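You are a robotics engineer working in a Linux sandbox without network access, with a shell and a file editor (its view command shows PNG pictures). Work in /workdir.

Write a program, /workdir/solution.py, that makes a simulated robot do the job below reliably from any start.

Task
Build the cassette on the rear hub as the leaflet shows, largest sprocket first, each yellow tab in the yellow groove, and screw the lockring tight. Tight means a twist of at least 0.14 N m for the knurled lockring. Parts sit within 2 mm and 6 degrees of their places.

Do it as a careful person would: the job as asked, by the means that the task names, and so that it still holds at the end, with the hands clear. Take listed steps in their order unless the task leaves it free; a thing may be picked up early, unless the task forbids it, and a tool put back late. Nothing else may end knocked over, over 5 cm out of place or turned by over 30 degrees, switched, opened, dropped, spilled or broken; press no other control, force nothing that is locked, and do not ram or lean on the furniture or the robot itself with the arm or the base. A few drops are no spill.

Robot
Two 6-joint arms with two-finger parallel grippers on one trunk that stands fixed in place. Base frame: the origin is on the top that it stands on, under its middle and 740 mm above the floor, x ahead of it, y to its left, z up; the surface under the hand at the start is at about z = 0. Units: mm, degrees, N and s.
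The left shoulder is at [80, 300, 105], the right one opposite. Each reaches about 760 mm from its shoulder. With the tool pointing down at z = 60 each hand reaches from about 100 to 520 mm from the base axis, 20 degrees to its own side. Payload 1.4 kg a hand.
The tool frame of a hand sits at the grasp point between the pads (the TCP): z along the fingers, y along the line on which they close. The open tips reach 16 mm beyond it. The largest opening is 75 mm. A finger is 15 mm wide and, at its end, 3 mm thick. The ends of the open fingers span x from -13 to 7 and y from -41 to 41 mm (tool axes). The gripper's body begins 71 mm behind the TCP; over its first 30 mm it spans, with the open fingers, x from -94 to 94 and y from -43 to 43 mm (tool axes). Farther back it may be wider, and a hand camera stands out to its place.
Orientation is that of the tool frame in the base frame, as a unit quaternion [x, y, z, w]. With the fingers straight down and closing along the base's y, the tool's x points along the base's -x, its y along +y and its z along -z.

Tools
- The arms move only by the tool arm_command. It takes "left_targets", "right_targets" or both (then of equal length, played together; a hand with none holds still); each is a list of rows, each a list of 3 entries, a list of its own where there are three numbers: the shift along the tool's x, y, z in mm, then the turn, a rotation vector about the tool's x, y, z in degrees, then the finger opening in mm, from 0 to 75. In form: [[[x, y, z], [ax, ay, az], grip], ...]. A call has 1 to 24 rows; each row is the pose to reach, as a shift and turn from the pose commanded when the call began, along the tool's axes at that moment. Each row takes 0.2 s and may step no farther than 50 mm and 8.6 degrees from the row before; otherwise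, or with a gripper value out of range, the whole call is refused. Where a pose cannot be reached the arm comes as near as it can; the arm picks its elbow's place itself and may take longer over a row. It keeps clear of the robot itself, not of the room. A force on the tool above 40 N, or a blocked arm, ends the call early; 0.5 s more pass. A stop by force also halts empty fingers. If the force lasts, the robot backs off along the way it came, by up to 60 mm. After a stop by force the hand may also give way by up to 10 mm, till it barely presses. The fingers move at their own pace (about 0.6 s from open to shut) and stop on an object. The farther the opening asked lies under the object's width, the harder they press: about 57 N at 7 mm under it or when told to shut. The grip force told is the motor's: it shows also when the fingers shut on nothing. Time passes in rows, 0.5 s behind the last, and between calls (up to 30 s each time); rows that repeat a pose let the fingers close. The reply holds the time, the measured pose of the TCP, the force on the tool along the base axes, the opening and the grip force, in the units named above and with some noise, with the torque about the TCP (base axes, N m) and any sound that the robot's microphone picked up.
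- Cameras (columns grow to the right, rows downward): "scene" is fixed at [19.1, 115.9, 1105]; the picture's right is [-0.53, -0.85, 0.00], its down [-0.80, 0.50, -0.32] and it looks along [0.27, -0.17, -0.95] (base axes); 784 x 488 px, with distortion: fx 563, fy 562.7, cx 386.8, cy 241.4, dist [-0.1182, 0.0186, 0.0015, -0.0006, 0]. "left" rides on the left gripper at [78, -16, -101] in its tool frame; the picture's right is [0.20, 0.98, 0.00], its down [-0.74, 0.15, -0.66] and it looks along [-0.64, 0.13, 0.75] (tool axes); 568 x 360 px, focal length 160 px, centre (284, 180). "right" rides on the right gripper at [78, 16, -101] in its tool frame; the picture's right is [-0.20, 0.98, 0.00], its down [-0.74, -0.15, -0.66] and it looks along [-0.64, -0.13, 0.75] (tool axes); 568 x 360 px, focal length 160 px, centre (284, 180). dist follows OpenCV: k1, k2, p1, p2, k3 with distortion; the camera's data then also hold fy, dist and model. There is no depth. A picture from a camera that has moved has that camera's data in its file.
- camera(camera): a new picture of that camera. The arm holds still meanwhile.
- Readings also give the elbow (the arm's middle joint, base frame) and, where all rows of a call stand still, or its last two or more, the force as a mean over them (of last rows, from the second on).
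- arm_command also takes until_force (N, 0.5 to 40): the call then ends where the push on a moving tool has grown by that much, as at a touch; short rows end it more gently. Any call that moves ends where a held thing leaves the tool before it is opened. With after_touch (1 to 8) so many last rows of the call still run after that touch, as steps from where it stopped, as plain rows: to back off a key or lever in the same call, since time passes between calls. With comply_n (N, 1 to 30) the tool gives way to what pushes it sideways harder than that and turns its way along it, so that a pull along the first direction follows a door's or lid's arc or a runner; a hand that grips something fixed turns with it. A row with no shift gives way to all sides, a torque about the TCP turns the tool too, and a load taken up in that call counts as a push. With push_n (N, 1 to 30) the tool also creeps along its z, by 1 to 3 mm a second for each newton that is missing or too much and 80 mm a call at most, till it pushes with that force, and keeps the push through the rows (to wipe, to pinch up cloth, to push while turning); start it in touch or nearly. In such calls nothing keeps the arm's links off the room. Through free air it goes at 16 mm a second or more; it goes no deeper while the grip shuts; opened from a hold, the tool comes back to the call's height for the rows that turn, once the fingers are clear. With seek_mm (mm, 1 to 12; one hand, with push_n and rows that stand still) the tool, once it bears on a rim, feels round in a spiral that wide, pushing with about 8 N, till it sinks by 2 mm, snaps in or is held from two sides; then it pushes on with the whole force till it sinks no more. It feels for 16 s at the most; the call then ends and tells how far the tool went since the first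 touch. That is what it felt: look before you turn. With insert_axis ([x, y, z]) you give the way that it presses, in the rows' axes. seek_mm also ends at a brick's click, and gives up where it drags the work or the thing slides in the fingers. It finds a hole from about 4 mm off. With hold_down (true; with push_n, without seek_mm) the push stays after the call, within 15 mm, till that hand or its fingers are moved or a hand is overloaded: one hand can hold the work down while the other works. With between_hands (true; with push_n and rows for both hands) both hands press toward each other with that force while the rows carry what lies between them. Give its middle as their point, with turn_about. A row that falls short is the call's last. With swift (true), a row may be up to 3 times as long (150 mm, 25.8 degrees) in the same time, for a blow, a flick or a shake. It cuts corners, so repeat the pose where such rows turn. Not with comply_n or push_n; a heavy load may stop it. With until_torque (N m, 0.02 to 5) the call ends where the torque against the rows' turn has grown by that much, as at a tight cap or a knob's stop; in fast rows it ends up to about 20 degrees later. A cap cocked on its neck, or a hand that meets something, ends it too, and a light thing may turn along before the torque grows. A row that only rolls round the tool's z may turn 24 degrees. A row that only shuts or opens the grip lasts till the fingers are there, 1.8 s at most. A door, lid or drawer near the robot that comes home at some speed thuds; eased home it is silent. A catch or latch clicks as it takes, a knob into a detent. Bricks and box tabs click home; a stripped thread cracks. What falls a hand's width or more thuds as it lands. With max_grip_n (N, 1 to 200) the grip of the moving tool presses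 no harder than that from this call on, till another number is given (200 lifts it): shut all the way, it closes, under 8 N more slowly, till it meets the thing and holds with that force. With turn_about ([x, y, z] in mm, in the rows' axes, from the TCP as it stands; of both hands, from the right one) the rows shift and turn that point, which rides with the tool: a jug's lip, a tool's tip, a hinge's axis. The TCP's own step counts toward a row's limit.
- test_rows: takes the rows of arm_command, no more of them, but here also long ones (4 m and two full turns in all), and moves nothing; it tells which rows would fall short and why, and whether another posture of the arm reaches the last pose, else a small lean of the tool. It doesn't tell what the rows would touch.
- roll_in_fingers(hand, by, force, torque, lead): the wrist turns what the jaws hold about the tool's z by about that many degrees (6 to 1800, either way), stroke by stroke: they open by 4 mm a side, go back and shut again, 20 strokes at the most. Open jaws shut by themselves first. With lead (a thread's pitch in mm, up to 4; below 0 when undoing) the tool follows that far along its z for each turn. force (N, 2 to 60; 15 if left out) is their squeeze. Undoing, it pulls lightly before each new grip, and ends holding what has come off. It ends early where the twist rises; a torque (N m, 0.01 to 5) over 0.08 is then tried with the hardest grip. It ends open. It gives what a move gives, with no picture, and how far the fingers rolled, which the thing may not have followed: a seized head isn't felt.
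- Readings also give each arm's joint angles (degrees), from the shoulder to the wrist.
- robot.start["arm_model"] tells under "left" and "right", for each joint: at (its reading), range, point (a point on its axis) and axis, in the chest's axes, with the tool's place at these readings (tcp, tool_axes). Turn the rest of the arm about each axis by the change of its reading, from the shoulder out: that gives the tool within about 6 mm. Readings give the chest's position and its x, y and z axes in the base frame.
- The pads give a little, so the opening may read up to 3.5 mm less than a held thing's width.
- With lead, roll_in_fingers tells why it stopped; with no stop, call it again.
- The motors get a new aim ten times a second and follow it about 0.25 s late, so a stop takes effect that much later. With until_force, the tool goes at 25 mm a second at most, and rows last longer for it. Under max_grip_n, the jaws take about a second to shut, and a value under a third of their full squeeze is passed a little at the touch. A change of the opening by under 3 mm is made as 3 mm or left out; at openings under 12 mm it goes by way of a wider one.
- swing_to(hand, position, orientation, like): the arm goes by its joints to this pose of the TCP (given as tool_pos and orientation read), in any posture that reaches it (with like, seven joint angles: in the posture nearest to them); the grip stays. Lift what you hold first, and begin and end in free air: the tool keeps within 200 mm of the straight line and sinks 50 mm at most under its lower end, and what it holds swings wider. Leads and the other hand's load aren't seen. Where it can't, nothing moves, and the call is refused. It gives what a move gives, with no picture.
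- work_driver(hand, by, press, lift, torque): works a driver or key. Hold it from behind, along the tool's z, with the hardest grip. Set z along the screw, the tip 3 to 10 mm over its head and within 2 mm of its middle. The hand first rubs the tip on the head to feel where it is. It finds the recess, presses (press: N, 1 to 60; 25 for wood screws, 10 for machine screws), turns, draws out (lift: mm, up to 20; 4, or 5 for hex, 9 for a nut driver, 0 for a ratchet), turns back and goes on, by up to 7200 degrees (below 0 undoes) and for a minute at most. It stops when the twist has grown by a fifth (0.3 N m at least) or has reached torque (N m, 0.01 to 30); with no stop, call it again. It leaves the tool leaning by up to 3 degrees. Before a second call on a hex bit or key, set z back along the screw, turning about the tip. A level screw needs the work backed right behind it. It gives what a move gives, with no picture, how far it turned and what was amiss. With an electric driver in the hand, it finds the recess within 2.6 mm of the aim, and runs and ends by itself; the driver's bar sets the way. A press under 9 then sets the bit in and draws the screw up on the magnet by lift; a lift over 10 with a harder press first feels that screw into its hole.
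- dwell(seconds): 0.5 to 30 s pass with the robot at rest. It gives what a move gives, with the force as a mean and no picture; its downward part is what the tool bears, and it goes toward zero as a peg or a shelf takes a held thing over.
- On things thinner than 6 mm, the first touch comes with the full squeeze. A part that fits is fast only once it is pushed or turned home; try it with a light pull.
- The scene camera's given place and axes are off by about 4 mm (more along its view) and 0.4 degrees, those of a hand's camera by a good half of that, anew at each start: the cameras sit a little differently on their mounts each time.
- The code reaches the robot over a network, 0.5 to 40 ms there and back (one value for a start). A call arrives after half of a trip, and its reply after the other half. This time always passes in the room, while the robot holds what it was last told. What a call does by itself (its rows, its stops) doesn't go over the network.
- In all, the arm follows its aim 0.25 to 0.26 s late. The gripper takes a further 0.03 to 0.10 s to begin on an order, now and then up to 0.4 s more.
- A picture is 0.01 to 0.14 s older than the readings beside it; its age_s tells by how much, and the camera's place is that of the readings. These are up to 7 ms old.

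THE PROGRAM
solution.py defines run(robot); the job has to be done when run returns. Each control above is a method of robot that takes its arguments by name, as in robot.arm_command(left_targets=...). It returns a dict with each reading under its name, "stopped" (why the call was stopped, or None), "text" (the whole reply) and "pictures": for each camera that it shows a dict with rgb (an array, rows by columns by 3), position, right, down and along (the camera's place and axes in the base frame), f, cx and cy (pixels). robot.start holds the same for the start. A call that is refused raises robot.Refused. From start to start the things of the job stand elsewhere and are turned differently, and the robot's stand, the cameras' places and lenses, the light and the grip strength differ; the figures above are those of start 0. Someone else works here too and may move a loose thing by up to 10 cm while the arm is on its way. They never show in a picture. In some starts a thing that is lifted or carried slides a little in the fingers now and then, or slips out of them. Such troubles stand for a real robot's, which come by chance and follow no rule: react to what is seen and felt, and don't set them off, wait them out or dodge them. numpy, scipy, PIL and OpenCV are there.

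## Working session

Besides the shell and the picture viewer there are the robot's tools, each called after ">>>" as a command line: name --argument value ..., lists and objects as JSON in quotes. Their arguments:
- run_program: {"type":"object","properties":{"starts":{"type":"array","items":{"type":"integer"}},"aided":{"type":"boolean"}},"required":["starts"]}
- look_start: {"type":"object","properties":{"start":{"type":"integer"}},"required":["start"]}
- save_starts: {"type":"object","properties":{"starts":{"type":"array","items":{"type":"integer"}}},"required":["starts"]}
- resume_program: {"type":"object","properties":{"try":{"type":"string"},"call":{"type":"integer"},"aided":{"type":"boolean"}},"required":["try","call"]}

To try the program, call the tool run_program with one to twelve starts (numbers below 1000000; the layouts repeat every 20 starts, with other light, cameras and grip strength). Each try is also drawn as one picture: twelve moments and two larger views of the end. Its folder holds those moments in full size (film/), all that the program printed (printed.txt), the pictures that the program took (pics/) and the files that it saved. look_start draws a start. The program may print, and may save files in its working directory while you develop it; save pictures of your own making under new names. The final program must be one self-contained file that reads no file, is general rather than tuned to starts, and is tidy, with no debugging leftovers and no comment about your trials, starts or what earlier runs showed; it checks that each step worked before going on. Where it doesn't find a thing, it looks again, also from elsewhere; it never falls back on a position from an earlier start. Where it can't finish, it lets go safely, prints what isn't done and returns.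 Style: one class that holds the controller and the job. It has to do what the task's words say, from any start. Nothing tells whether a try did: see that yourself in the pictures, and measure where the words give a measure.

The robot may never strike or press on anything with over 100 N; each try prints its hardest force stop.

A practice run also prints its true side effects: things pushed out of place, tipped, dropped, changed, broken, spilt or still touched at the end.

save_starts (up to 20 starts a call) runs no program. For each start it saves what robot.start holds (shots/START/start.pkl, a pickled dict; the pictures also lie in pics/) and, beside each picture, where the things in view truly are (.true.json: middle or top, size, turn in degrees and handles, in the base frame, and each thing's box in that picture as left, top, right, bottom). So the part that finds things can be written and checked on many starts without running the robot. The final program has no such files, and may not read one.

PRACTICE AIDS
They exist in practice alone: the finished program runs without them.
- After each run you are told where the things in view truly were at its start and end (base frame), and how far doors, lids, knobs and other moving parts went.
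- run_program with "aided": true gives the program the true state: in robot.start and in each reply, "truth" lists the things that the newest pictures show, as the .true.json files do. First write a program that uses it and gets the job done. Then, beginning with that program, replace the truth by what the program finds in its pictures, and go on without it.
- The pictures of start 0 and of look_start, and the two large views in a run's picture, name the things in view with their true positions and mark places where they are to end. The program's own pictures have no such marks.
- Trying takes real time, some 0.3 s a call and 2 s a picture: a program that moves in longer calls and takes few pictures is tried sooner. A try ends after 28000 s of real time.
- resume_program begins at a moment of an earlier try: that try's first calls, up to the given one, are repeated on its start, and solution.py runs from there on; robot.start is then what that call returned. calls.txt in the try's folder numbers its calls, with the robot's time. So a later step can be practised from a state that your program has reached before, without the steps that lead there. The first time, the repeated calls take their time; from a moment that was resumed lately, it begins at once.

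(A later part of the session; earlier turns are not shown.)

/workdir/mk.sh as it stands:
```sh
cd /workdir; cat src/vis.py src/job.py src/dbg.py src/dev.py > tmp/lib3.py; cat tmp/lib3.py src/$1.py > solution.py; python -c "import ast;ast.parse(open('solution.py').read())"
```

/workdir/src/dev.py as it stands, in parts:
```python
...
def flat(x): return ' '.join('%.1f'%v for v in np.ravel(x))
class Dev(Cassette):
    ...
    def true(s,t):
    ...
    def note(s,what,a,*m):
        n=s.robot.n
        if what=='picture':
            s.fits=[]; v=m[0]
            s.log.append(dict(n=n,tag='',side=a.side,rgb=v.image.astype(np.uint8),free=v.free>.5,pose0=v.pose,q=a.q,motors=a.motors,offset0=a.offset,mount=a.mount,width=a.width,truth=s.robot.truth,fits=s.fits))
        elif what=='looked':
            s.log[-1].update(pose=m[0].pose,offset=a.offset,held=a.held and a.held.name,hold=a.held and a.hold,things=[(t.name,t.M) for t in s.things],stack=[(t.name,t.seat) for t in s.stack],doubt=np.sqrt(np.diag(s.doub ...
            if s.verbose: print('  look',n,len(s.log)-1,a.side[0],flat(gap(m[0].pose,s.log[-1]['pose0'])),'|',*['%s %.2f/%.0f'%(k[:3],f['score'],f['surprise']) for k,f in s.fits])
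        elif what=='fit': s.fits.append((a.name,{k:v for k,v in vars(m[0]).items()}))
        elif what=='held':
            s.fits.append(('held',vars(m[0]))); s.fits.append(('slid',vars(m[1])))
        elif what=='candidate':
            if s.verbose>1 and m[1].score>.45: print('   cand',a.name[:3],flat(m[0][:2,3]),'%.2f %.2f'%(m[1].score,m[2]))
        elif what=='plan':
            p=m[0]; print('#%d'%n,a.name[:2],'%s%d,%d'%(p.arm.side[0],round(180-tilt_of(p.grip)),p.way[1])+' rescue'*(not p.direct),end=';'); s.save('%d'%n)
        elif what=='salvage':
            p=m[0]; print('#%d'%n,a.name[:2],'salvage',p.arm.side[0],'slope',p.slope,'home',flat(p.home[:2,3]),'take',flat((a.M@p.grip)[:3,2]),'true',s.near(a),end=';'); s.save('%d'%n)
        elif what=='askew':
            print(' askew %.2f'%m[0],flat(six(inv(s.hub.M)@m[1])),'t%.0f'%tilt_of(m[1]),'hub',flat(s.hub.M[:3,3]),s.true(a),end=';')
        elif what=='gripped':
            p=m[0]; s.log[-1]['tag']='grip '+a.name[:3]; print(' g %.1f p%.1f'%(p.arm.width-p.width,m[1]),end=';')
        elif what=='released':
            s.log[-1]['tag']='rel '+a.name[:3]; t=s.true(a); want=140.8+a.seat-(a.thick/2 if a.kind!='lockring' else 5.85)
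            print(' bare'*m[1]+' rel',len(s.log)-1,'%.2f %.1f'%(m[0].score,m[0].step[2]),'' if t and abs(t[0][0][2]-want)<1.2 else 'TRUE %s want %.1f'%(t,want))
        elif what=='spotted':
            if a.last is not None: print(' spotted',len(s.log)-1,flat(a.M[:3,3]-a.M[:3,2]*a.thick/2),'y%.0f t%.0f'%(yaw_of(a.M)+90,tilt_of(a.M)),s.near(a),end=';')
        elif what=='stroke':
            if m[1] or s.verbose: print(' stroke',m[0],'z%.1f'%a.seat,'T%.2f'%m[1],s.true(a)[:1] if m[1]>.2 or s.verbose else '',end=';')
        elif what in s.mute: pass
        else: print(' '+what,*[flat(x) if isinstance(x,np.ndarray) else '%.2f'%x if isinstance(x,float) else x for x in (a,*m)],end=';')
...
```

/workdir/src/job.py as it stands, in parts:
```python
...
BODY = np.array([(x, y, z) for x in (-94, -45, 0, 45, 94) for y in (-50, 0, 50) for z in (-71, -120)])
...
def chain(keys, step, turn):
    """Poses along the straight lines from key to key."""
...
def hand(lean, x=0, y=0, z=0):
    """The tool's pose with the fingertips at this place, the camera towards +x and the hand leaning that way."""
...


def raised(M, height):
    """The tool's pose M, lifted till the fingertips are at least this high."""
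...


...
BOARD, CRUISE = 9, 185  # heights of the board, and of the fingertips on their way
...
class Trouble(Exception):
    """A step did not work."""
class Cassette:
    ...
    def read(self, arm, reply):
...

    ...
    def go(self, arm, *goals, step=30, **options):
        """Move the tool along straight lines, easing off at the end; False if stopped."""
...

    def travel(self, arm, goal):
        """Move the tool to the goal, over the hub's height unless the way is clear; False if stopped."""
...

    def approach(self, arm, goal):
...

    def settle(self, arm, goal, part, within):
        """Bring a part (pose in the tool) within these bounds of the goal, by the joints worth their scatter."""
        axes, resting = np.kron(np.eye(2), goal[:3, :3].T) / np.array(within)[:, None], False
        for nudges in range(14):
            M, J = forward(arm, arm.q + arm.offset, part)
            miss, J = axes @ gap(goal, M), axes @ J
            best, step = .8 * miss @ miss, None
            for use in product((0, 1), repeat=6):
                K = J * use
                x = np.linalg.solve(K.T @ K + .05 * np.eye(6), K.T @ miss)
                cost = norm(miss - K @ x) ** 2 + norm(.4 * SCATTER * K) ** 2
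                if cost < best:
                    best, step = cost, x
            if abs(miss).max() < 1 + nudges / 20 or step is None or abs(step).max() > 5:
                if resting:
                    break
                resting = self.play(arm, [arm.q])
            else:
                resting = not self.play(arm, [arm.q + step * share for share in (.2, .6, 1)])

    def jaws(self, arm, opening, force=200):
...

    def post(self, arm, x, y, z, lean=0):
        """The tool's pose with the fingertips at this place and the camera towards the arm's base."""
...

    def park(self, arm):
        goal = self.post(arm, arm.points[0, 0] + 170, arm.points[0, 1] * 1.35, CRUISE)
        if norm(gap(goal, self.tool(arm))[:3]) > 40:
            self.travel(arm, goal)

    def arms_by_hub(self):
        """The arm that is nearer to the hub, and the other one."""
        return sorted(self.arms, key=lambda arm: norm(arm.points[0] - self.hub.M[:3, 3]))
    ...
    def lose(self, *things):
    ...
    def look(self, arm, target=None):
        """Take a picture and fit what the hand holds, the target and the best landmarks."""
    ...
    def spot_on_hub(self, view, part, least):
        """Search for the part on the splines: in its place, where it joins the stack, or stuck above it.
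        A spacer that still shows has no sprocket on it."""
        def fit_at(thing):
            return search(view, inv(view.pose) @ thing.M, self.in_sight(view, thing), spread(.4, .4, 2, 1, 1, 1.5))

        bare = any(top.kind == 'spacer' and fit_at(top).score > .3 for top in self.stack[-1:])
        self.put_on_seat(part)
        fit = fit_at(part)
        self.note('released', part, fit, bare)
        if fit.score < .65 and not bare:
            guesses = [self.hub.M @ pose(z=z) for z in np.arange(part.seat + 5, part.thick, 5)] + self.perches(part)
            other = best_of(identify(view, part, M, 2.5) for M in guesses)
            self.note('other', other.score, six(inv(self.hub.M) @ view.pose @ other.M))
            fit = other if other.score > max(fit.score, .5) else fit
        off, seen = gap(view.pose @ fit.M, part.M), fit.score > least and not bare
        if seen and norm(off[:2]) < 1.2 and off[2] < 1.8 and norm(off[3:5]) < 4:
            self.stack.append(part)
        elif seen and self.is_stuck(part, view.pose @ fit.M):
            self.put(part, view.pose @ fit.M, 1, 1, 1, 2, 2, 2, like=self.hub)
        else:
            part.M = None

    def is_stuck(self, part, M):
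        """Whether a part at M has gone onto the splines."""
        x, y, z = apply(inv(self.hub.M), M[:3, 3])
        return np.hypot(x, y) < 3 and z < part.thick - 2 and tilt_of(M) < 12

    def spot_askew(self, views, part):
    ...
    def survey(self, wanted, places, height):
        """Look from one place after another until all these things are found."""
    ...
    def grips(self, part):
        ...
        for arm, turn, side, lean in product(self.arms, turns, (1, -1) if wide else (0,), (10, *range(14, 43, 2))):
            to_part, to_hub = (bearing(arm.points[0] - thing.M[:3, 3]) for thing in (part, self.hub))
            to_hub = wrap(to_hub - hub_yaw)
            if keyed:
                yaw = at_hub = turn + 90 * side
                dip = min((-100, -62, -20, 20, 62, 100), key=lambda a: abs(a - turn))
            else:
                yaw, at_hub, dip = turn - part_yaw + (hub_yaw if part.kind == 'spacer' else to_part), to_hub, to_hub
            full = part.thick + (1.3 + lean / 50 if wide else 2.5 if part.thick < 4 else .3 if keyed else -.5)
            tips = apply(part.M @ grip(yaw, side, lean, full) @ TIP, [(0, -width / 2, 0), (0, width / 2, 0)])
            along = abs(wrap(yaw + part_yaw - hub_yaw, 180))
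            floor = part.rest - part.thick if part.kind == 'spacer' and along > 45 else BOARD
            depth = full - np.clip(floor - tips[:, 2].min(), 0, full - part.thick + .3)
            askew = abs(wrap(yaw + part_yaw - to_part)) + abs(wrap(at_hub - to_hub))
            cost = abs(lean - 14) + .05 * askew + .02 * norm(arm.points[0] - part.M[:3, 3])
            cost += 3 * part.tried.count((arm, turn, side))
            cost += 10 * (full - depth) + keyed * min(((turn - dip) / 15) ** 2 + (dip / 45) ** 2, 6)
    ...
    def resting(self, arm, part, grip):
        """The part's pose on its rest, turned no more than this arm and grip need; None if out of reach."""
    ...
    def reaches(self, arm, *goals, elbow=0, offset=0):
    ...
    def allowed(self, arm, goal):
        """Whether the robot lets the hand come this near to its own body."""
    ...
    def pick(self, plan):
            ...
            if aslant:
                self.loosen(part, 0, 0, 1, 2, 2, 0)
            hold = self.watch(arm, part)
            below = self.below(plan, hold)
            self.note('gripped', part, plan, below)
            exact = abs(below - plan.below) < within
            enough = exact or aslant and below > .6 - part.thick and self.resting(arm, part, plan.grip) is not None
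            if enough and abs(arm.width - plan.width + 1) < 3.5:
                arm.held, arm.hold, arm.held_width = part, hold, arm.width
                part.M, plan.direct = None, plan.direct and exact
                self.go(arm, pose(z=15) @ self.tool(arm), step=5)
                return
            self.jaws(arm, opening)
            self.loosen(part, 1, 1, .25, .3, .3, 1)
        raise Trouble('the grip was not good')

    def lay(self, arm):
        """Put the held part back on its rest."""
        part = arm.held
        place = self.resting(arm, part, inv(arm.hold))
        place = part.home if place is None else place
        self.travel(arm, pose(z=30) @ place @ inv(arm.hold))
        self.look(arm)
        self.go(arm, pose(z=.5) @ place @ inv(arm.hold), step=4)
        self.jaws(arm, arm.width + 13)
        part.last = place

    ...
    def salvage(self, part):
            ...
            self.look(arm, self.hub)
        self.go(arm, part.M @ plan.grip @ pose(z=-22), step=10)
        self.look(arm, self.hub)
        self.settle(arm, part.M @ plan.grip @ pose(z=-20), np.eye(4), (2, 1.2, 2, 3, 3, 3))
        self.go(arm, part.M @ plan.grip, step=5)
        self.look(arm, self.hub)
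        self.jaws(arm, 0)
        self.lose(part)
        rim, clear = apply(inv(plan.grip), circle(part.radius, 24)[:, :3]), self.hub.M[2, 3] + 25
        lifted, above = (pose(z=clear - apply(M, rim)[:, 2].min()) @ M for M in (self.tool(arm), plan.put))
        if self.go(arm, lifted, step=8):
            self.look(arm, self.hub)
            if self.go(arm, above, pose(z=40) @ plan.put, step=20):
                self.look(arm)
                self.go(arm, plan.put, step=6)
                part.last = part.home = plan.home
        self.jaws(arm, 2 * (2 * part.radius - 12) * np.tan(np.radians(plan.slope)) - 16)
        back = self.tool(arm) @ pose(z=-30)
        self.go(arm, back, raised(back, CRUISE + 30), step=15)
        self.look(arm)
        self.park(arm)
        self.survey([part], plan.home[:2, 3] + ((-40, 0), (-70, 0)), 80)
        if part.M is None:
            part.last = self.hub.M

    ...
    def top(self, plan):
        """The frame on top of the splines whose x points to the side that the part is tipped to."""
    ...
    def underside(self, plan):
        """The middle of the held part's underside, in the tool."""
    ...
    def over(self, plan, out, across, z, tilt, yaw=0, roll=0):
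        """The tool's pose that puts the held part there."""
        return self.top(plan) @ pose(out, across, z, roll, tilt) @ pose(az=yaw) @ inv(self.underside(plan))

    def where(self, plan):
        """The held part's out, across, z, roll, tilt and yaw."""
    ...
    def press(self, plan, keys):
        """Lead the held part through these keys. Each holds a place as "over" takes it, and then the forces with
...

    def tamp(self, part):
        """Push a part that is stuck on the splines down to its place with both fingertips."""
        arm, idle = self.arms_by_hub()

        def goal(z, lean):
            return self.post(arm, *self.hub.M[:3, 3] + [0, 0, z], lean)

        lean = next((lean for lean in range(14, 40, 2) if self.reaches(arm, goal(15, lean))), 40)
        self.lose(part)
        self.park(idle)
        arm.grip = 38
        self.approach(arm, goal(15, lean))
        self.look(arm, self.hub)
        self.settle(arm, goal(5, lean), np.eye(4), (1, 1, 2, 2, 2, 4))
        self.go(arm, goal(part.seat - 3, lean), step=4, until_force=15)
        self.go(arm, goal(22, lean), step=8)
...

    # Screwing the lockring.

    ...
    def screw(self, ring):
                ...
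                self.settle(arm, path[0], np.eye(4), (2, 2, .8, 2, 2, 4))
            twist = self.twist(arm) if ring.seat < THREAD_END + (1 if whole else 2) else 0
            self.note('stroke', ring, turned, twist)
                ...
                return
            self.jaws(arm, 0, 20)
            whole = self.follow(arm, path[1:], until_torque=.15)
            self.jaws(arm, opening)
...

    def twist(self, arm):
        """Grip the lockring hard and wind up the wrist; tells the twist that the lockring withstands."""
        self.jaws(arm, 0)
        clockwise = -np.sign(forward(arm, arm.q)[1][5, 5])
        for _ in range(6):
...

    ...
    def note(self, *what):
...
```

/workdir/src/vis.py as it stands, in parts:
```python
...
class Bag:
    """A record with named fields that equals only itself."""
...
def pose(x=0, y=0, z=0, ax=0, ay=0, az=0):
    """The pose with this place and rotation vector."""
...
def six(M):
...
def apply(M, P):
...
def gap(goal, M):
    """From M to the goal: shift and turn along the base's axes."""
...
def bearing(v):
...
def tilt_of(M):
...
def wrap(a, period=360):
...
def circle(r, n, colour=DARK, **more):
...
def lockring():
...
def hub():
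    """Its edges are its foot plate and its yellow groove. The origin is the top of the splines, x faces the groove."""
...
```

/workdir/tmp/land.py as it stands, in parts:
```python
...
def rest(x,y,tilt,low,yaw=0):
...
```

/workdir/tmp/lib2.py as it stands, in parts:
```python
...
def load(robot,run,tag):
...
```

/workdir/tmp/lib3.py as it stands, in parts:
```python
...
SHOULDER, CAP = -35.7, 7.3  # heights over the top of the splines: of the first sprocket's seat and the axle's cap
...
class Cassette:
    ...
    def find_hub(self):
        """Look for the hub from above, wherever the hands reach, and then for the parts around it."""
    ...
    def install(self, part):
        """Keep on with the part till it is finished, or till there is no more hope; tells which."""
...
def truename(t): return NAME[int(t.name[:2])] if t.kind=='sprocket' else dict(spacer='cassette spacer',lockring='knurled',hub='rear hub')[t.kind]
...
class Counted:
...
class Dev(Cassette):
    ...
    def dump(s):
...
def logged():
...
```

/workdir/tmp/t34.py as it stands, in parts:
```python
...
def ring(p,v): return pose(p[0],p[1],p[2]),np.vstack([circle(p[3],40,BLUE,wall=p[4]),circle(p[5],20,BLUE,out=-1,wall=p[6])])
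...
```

```bash
cd /workdir && cp src/job.py old/job_057.py && cp src/vis.py old/vis_057.py && python - <<'E'
s=open('src/job.py').read()
def rep(a,b,n=1):
    global s
    assert s.count(a)==n,(s.count(a),a)
    s=s.replace(a,b)
# settle from afar
rep('''        """Bring a part (pose in the tool) within these bounds of the goal, by the joints worth their scatter."""
''','''        """Bring a part (pose in the tool) within these bounds of the goal, by the joints worth their scatter."""
        if norm(gap(goal, self.tool(arm) @ part)[:3]) > 8:
            self.go(arm, goal @ inv(part), step=5)
''')
# park
rep('''    def park(self, arm):
        goal = self.post(arm, arm.points[0, 0] + 170, arm.points[0, 1] * 1.35, CRUISE)
        if norm(gap(goal, self.tool(arm))[:3]) > 40:
            self.travel(arm, goal)
''','''    def park(self, arm):
        """Take the hand to its own side. If the trunk is in the wrist's way, point the hand down first."""
        goal = self.post(arm, arm.points[0, 0] + 170, arm.points[0, 1] * 1.35, CRUISE)
        if norm(gap(goal, self.tool(arm))[:3]) > 40 and not self.travel(arm, goal):
            here = raised(self.tool(arm), CRUISE + 30)
            self.go(arm, here, self.post(arm, *here[:2, 3], CRUISE + 30, 30), goal)
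''')
# view height
rep('''        off, seen = gap(view.pose @ fit.M, part.M), fit.score > least and not bare
''','''        off, eye = gap(view.pose @ fit.M, part.M), (view.pose - self.hub.M)[:3, 3]
        seen = fit.score > least and not bare and eye[2] > .35 * norm(eye)
''')
rep('''        """Whether a part at M has gone onto the splines."""
        x, y, z = apply(inv(self.hub.M), M[:3, 3])
        return np.hypot(x, y) < 3 and z < part.thick - 2 and tilt_of(M) < 12
''','''        """Whether a part at M has gone onto the splines; a wide one may have done so with its low side alone."""
        x, y, z = apply(inv(self.hub.M), M[:3, 3])
        hangs = part.radius > 36 and tilt_of(M) < 24 and z < part.thick + 1 and part.tried.count('tamp') < 3
        return np.hypot(x, y) < 3 and (hangs or z < part.thick - 2 and tilt_of(M) < 12)
''')
rep("2.5 if part.thick < 4 else .3 if keyed else -.5)","2.5 if part.thick < 4 else 1 if keyed else -.5)")
rep("arm.held, arm.hold, arm.held_width = part, hold, arm.width","arm.held, arm.hold, arm.taken, arm.held_width = part, hold, hold, arm.width")
rep('''    def lay(self, arm):
        """Put the held part back on its rest."""
        part = arm.held
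        place = self.resting(arm, part, inv(arm.hold))
        place = part.home if place is None else place
        self.travel(arm, pose(z=30) @ place @ inv(arm.hold))
        self.look(arm)
        self.go(arm, pose(z=.5) @ place @ inv(arm.hold), step=4)
''','''    def has_swung(self, arm):
        """Whether the held part has swung round between the fingers since it was taken."""
        return tilt_of(inv(arm.taken) @ arm.hold) > 16

    def lay(self, arm):
        """Put the held part back on its rest. One that swings in the fingers is levelled by the rest."""
        part = arm.held
        place = self.resting(arm, part, inv(arm.taken))
        place = part.home if place is None else place
        self.travel(arm, pose(z=30) @ place @ inv(arm.taken))
        self.look(arm)
        self.go(arm, pose(z=.5) @ place @ inv(arm.taken if self.has_swung(arm) else arm.hold), step=4)
''')
rep('''        """The tool's pose that puts the held part there."""
''','''        """The tool's pose that puts the held part there."""
        if self.has_swung(plan.arm):
            raise Trouble('it has swung in the fingers')
''')
# salvage
rep('''        rim, clear = apply(inv(plan.grip), circle(part.radius, 24)[:, :3]), self.hub.M[2, 3] + 25
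        lifted, above = (pose(z=clear - apply(M, rim)[:, 2].min()) @ M for M in (self.tool(arm), plan.put))
        if self.go(arm, lifted, step=8):
            self.look(arm, self.hub)
            if self.go(arm, above, pose(z=40) @ plan.put, step=20):
                self.look(arm)
                self.go(arm, plan.put, step=6)
                part.last = part.home = plan.home
        self.jaws(arm, 2 * (2 * part.radius - 12) * np.tan(np.radians(plan.slope)) - 16)
''','''        bulk = np.vstack([apply(inv(plan.grip), circle(part.radius, 24)[:, :3]), BODY])
        lifted, *way = (pose(z=max(0, self.hub.M[2, 3] + 25 - apply(M, bulk)[:, 2].min())) @ M
                        for M in [self.tool(arm), *chain([self.tool(arm), plan.put], 100, 30)])
        if arm.width > .4 and self.go(arm, lifted, step=8) and arm.width > .4:
            self.look(arm, self.hub)
            if self.go(arm, *way, pose(z=40) @ plan.put, step=20):
                self.look(arm)
                self.go(arm, plan.put, step=6)
                part.last = part.home = plan.home
        laid = part.last is plan.home
        self.jaws(arm, 2 * (2 * part.radius - 12) * np.tan(np.radians(plan.slope)) - 16 if laid else 16)
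''')
rep('''        self.survey([part], plan.home[:2, 3] + ((-40, 0), (-70, 0)), 80)
''','''        self.survey([part] * laid, plan.home[:2, 3] + ((-40, 0), (-70, 0)), 80)
''')
# tamp
a=s.index("    def tamp(self, part):"); b=s.index("    # Screwing the lockring.")
s=s[:a]+'''    def plan_tamp(self, part):
        """A hand that reaches the part with one fingertip on its high side and one on its low side."""
        low = bearing((inv(self.hub.M) @ part.M)[:3, 2])
        ways = product((0, 20, -20, 40, -40, 65, -65), range(14, 43, 4), self.arms_by_hub(), (90, -90))
        for askew, lean, arm, side in sorted(ways, key=lambda way: abs(way[0]) + way[1]):
            grip = pose(az=low + side + askew) @ hand(lean)
            tool, deepest = self.hub.M @ grip, self.hub.M @ pose(z=part.seat - 3) @ grip
            if self.reaches(arm, pose(z=15) @ tool, deepest) and self.allowed(arm, tool):
                arm.hold = arm.taken = inv(grip)
                return Bag(arm=arm, part=part, turn=low, frame=pose(az=low))
        self.lose(part)
        raise Trouble('no hand reaches it')

    def tamp(self, part):
        """Push a part that is stuck on the splines down with both fingertips. One that hangs on their top is first
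        pressed level, and drawn towards its high side and to and fro till it meshes."""
        plan, hangs = self.plan_tamp(part), part.M[2, 3] > self.hub.M[2, 3] - 6 and part.radius > 36
        self.note('tamp', part, plan, hangs)
        arm, tilt = plan.arm, 5 * hangs
        part.tried.append('tamp')
        self.lose(part)
        self.park(self.arms[arm is self.arms[0]])
        arm.grip = 46 if part.radius > 30 else 38
        for z in 18, 8:
            self.approach(arm, self.over(plan, 0, 0, z, tilt)) if z > 10 else self.go(arm, self.over(plan, 0, 0, z, tilt), step=4)
            self.look(arm, self.hub)
        self.settle(arm, self.top(plan) @ pose(z=6, ay=tilt), self.underside(plan), (1, 1, 2, 2, 2, 3))
        if hangs:
            self.press(plan, np.linspace((0, 0, 5, tilt, 0, 0, 0), (0, 0, -1.4, tilt, 0, 0, 3), 6))
            sweep = (1, 2), (2, -2), (0, 2), (-2, -2), (-1, 2), (0, -2), (0, 0)
            self.press(plan, [(0, across, -1.4, tilt, yaw, 2.5, 3) for across, yaw in sweep])
            self.press(plan, np.linspace((0, 0, -1.4, tilt, 0, 2.5, 3), (0, 0, -3, 0, 0, 1, 2), 5))
            self.note('tamped', self.where(plan))
        else:
            self.go(arm, self.over(plan, 0, 0, part.seat - part.thick - 3, 0), step=4, until_force=15)
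        self.go(arm, raised(self.tool(arm), self.hub.M[2, 3] + 22), step=8)
        self.spot_on_hub(self.look(arm, self.hub), part, .4)

'''+s[b:]
rep('''        for z in 18, 8:
            self.approach(arm, self.over(plan, 0, 0, z, tilt)) if z > 10 else self.go(arm, self.over(plan, 0, 0, z, tilt), step=4)
            self.look(arm, self.hub)
''','''        self.approach(arm, self.over(plan, 0, 0, 22, tilt))
        self.look(arm, self.hub)
        self.go(arm, self.over(plan, 0, 0, 9, tilt), step=4)
        self.look(arm, self.hub)
''')
# screw
rep('''            self.jaws(arm, 0, 20)
            whole''','''            self.clasp(arm, ring, 20)
            whole''')
rep("twist = self.twist(arm) if","twist = self.twist(arm, ring) if")
rep('''    def twist(self, arm):
        """Grip the lockring hard and wind up the wrist; tells the twist that the lockring withstands."""
        self.jaws(arm, 0)
''','''    def clasp(self, arm, ring, force):
        self.jaws(arm, 0, force)
        if abs(arm.width - 2 * ring.radius + 1) > 4:
            raise Trouble('the grip was not good')

    def twist(self, arm, ring):
        """Grip the lockring hard and wind up the wrist; tells the twist that the lockring withstands."""
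        self.clasp(arm, ring, 200)
''')
open('src/job.py','w').write(s)
s=open('src/dev.py').read()
rep('''        elif what=='askew':''','''        elif what=='tamp':
            p=m[0]; print('#%d'%n,a.name[:2],'tamp',p.arm.side[0],'lean%.0f'%(180-tilt_of(p.arm.hold)),'low%.0f'%p.turn,'yaw%.0f'%wrap(bearing(inv(p.arm.hold)[:3,1])-p.turn,180),'hangs',m[1],flat(six(inv(s.hub.M)@a.M)),s.true(a),end=';')
        elif what=='askew':''')
open('src/dev.py','w').write(s)
E
sh mk.sh y2; python tmp/mock.py 2>&1 | tail -30 | cut -c1-200; python - <<'E'
import pickle,json
d=pickle.load(open('/workdir/shots/218/start.pkl','rb')); print(d.keys())
t=json.load(open('/workdir/shots/218/pics/000_scene.true.json')); print(str(t)[:900])
E
```

```text
#113 sp l14,-40; g -1.0 p1.9; hooked 1.2 -0.1 -9.6 0.0 -1.0 0.0 p1.9;
182 s: the spacer is in its place.
#142 24 l16,20; g -1.0 p1.4; level -12.1 -1.9 -1.6 -0.3 8.8; hooked -12.1 -1.9 -1.6 -0.3 8.8 0.9 p1.4;
220 s: the 24-tooth sprocket is in its place.
#172 sp l14,-40; g -1.0 p1.9; hooked 1.1 -0.0 -9.5 -0.0 -1.0 0.0 p1.9;
263 s: the spacer is in its place.
#204 22 r14,-20; g -1.0 p1.3; level -10.5 3.0 1.4 0.3 8.8; hooked -10.5 3.0 1.4 0.3 8.8 -1.1 p1.3;
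303 s: the 22-tooth sprocket is in its place.
#235 sp r20,-10; g -1.0 p1.8; hooked 1.9 0.0 -8.6 0.0 -0.9 -0.0 p1.8;
341 s: the spacer is in its place.
#264 20 l16,20; g -1.0 p1.5; level -11.7 -2.0 -1.5 -0.3 8.8; hooked -11.7 -2.0 -1.5 -0.3 8.8 0.6 p1.5;
381 s: the 20-tooth sprocket is in its place.
#296 sp r14,40; g -1.0 p2.4; hooked 1.6 0.0 -9.1 -0.0 -1.0 -0.0 p2.4;
417 s: the spacer is in its place.
#324 18 r14,60; g -1.0 p1.2; level -7.8 -1.2 -2.7 -0.2 7.6; hooked -7.8 -1.2 -2.7 -0.2 7.6 -0.1 p1.2;
458 s: the 18-tooth sprocket is in its place.
#355 sp r14,30; g -1.0 p1.9; hooked 1.3 -0.0 -8.0 -0.0 -0.8 -0.0 p1.9;
493 s: the spacer is in its place.
#381 16 l16,-20; g -1.0 p1.8; level -6.9 -3.2 -3.8 -0.7 7.7; hooked -0.1 -3.1 -9.8 -0.8 -0.7 0.4 p1.8;
533 s: the 16-tooth sprocket is in its place.
#413 sp r14,-20; g -1.0 p1.9; hooked 1.9 0.0 -8.6 0.0 -0.9 -0.0 p1.9;
572 s: the spacer is in its place.
#442 14 r14,30; g -1.0 p2.0; level -6.3 1.4 -2.2 0.3 7.8; hooked 0.7 1.6 -8.3 0.3 -0.8 -0.2 p2.0;
612 s: the 14-tooth sprocket is in its place.
#473 12 l16,-20; g -1.0 p0.9; level -7.5 -3.7 -3.9 -0.8 5.9; hooked -0.3 -3.2 -9.8 -0.9 -0.6 0.4 p0.9;
651 s: the 12-tooth sprocket is in its place.
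#503 lo r14,-10; g -1.0 p-0.4;
 strokes 84 14; stroke 2268 z9.1 T0.61 [];894 s: the lockring is in its place.
The cassette is built and the lockring is tight.
DONE 690
dict_keys(['stopped', 'text', 'clock', 'left_tool_pos', 'left_orientation', 'left_ft_force', 'left_wrist_torque', 'left_width', 'left_finger_force', 'left_joint angles', 'left_elbow', 'right_tool_pos', 'right_orientation', 'right_ft_force', 'right_wrist_torque', 'right_width', 'right_finger_force', 'right_joint angles', 'right_elbow', 'chest position', 'chest axes', 'pictures', 'arm_model'])
{'time_s': 0.0, 'things': [{'name': 'twenty eight tooth sprocket', 'centre': [375.0, 285.0, 17.0], 'size': [116.0, 118.0, 2.0], 'yaw': -82.0, 'tilt': 0, 'foot_top_z': [16.0, 18.0], 'box': [216, 150, 277, 207]}, {'name': 'cassette spacer', 'centre': [176.0, 194.0, 17.0], 'size': [40.0, 41.0, 3.0], 'yaw': -90.0, 'tilt': 0, 'foot_top_z': [16.0, 19.0], 'box': [277, 267, 300, 289]}, {'name': 'twenty six tooth sprocket', 'centre': [378.0, -348.0, 17.0], 'size': [108.0, 110.0, 2.0], 'yaw': -104.0, 'tilt': 0, 'foot_top_z': [16.0, 18.0], 'box': [546, 148, 599, 202]}, {'name': 'cassette spacer', 'centre': [176.0, 119.0, 17.0], 'size': [40.0, 41.0, 3.0], 'yaw': -90.0, 'tilt': 0, 'foot_top_z': [16.0, 19.0], 'box': [318, 267, 342, 289]}, {'name': 'twenty four tooth sprocket', 'centre': [385.0, 140.0, 17.0], 'size': [100.0, 102.0, 2.0], 'yaw': -85.0, 'tilt': 0, 'foot_top_z': [16.0, 18.0], 'box': [295,
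```

```bash
cd /workdir && cat > src/y15.py <<'E'
import os
CAP_CALLS=290
class Jam(Dev):
    def hook(s,plan,side):
        ok=Dev.hook(s,plan,side)
        if ok and s.todo:
            s.todo=0; t=s.R.uniform(10.5,13); z=s.where(plan)[2]
            s.press(plan,np.linspace((0,0,z,7,0,2.5,1.7),(0,s.R.normal()*.5,z,t,s.R.normal(),1,1.7),4)); print('\nJAM t%.0f'%t,end=';')
        return ok
def run(robot):
    k=int(os.getcwd().split('start')[-1])
    with logged():
        c=Jam(Counted(robot)); c.R=np.random.default_rng(k)
        try:
            c.find_hub()
            for name in ((28,18,20,22,24),(26,20,18,24,22),(24,18,22,20,26))[k%3]:
                c.todo=1; print('ok' if c.install(next(p for p in c.parts if p.name[:2]==str(name))) else 'FAILED')
            print('DONE')
        finally: c.dump()
E
cat > src/y16.py <<'E'
import os
CAP_CALLS=130
def run(robot):
    k=int(os.getcwd().split('start')[-1]); n={218:10,212:8}[k]
    with logged():
        now=robot.dwell(seconds=.5); R=Counted(robot); R.start=pickle.load(open('/workdir/shots/%d/start.pkl'%k,'rb'))
        T=json.load(open('/workdir/shots/%d/pics/000_scene.true.json'%k))['things']
        c=Dev(R); print([(x['name'],x['centre'],x['yaw'],x['tilt']) for x in robot.start.get('truth',{}).get('things',[]) if x['centre'][2]>135] if isinstance(robot.start.get('truth'),dict) else robot.start.keys())
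        for a in c.arms: c.read(a,now); a.aim=a.motors; a.astray=True; a.grip=min(75,a.width)
        z=SHOULDER
        for p in c.parts:
            if p.kind=='sprocket':
                t=next(x for x in T if x['name'].startswith(truename(p))); p.home=pose(t['centre'][0]-3,t['centre'][1]-3,p.rest,az=t['yaw']-90)
        for p in c.parts[:n]: z+=p.thick; p.seat=z; c.stack.append(p)
        t=next(x for x in T if x['name'].startswith('rear hub')); c.hub.last=pose(*t['centre'][:2],140.8,az=180)
        try:
            c.find_hub(); p=c.parts[n]; p.last=c.hub.M; print('ok' if c.install(p) else 'FAILED')
        finally: c.dump()
E
sh mk.sh y15
```

```text
(no output)
```

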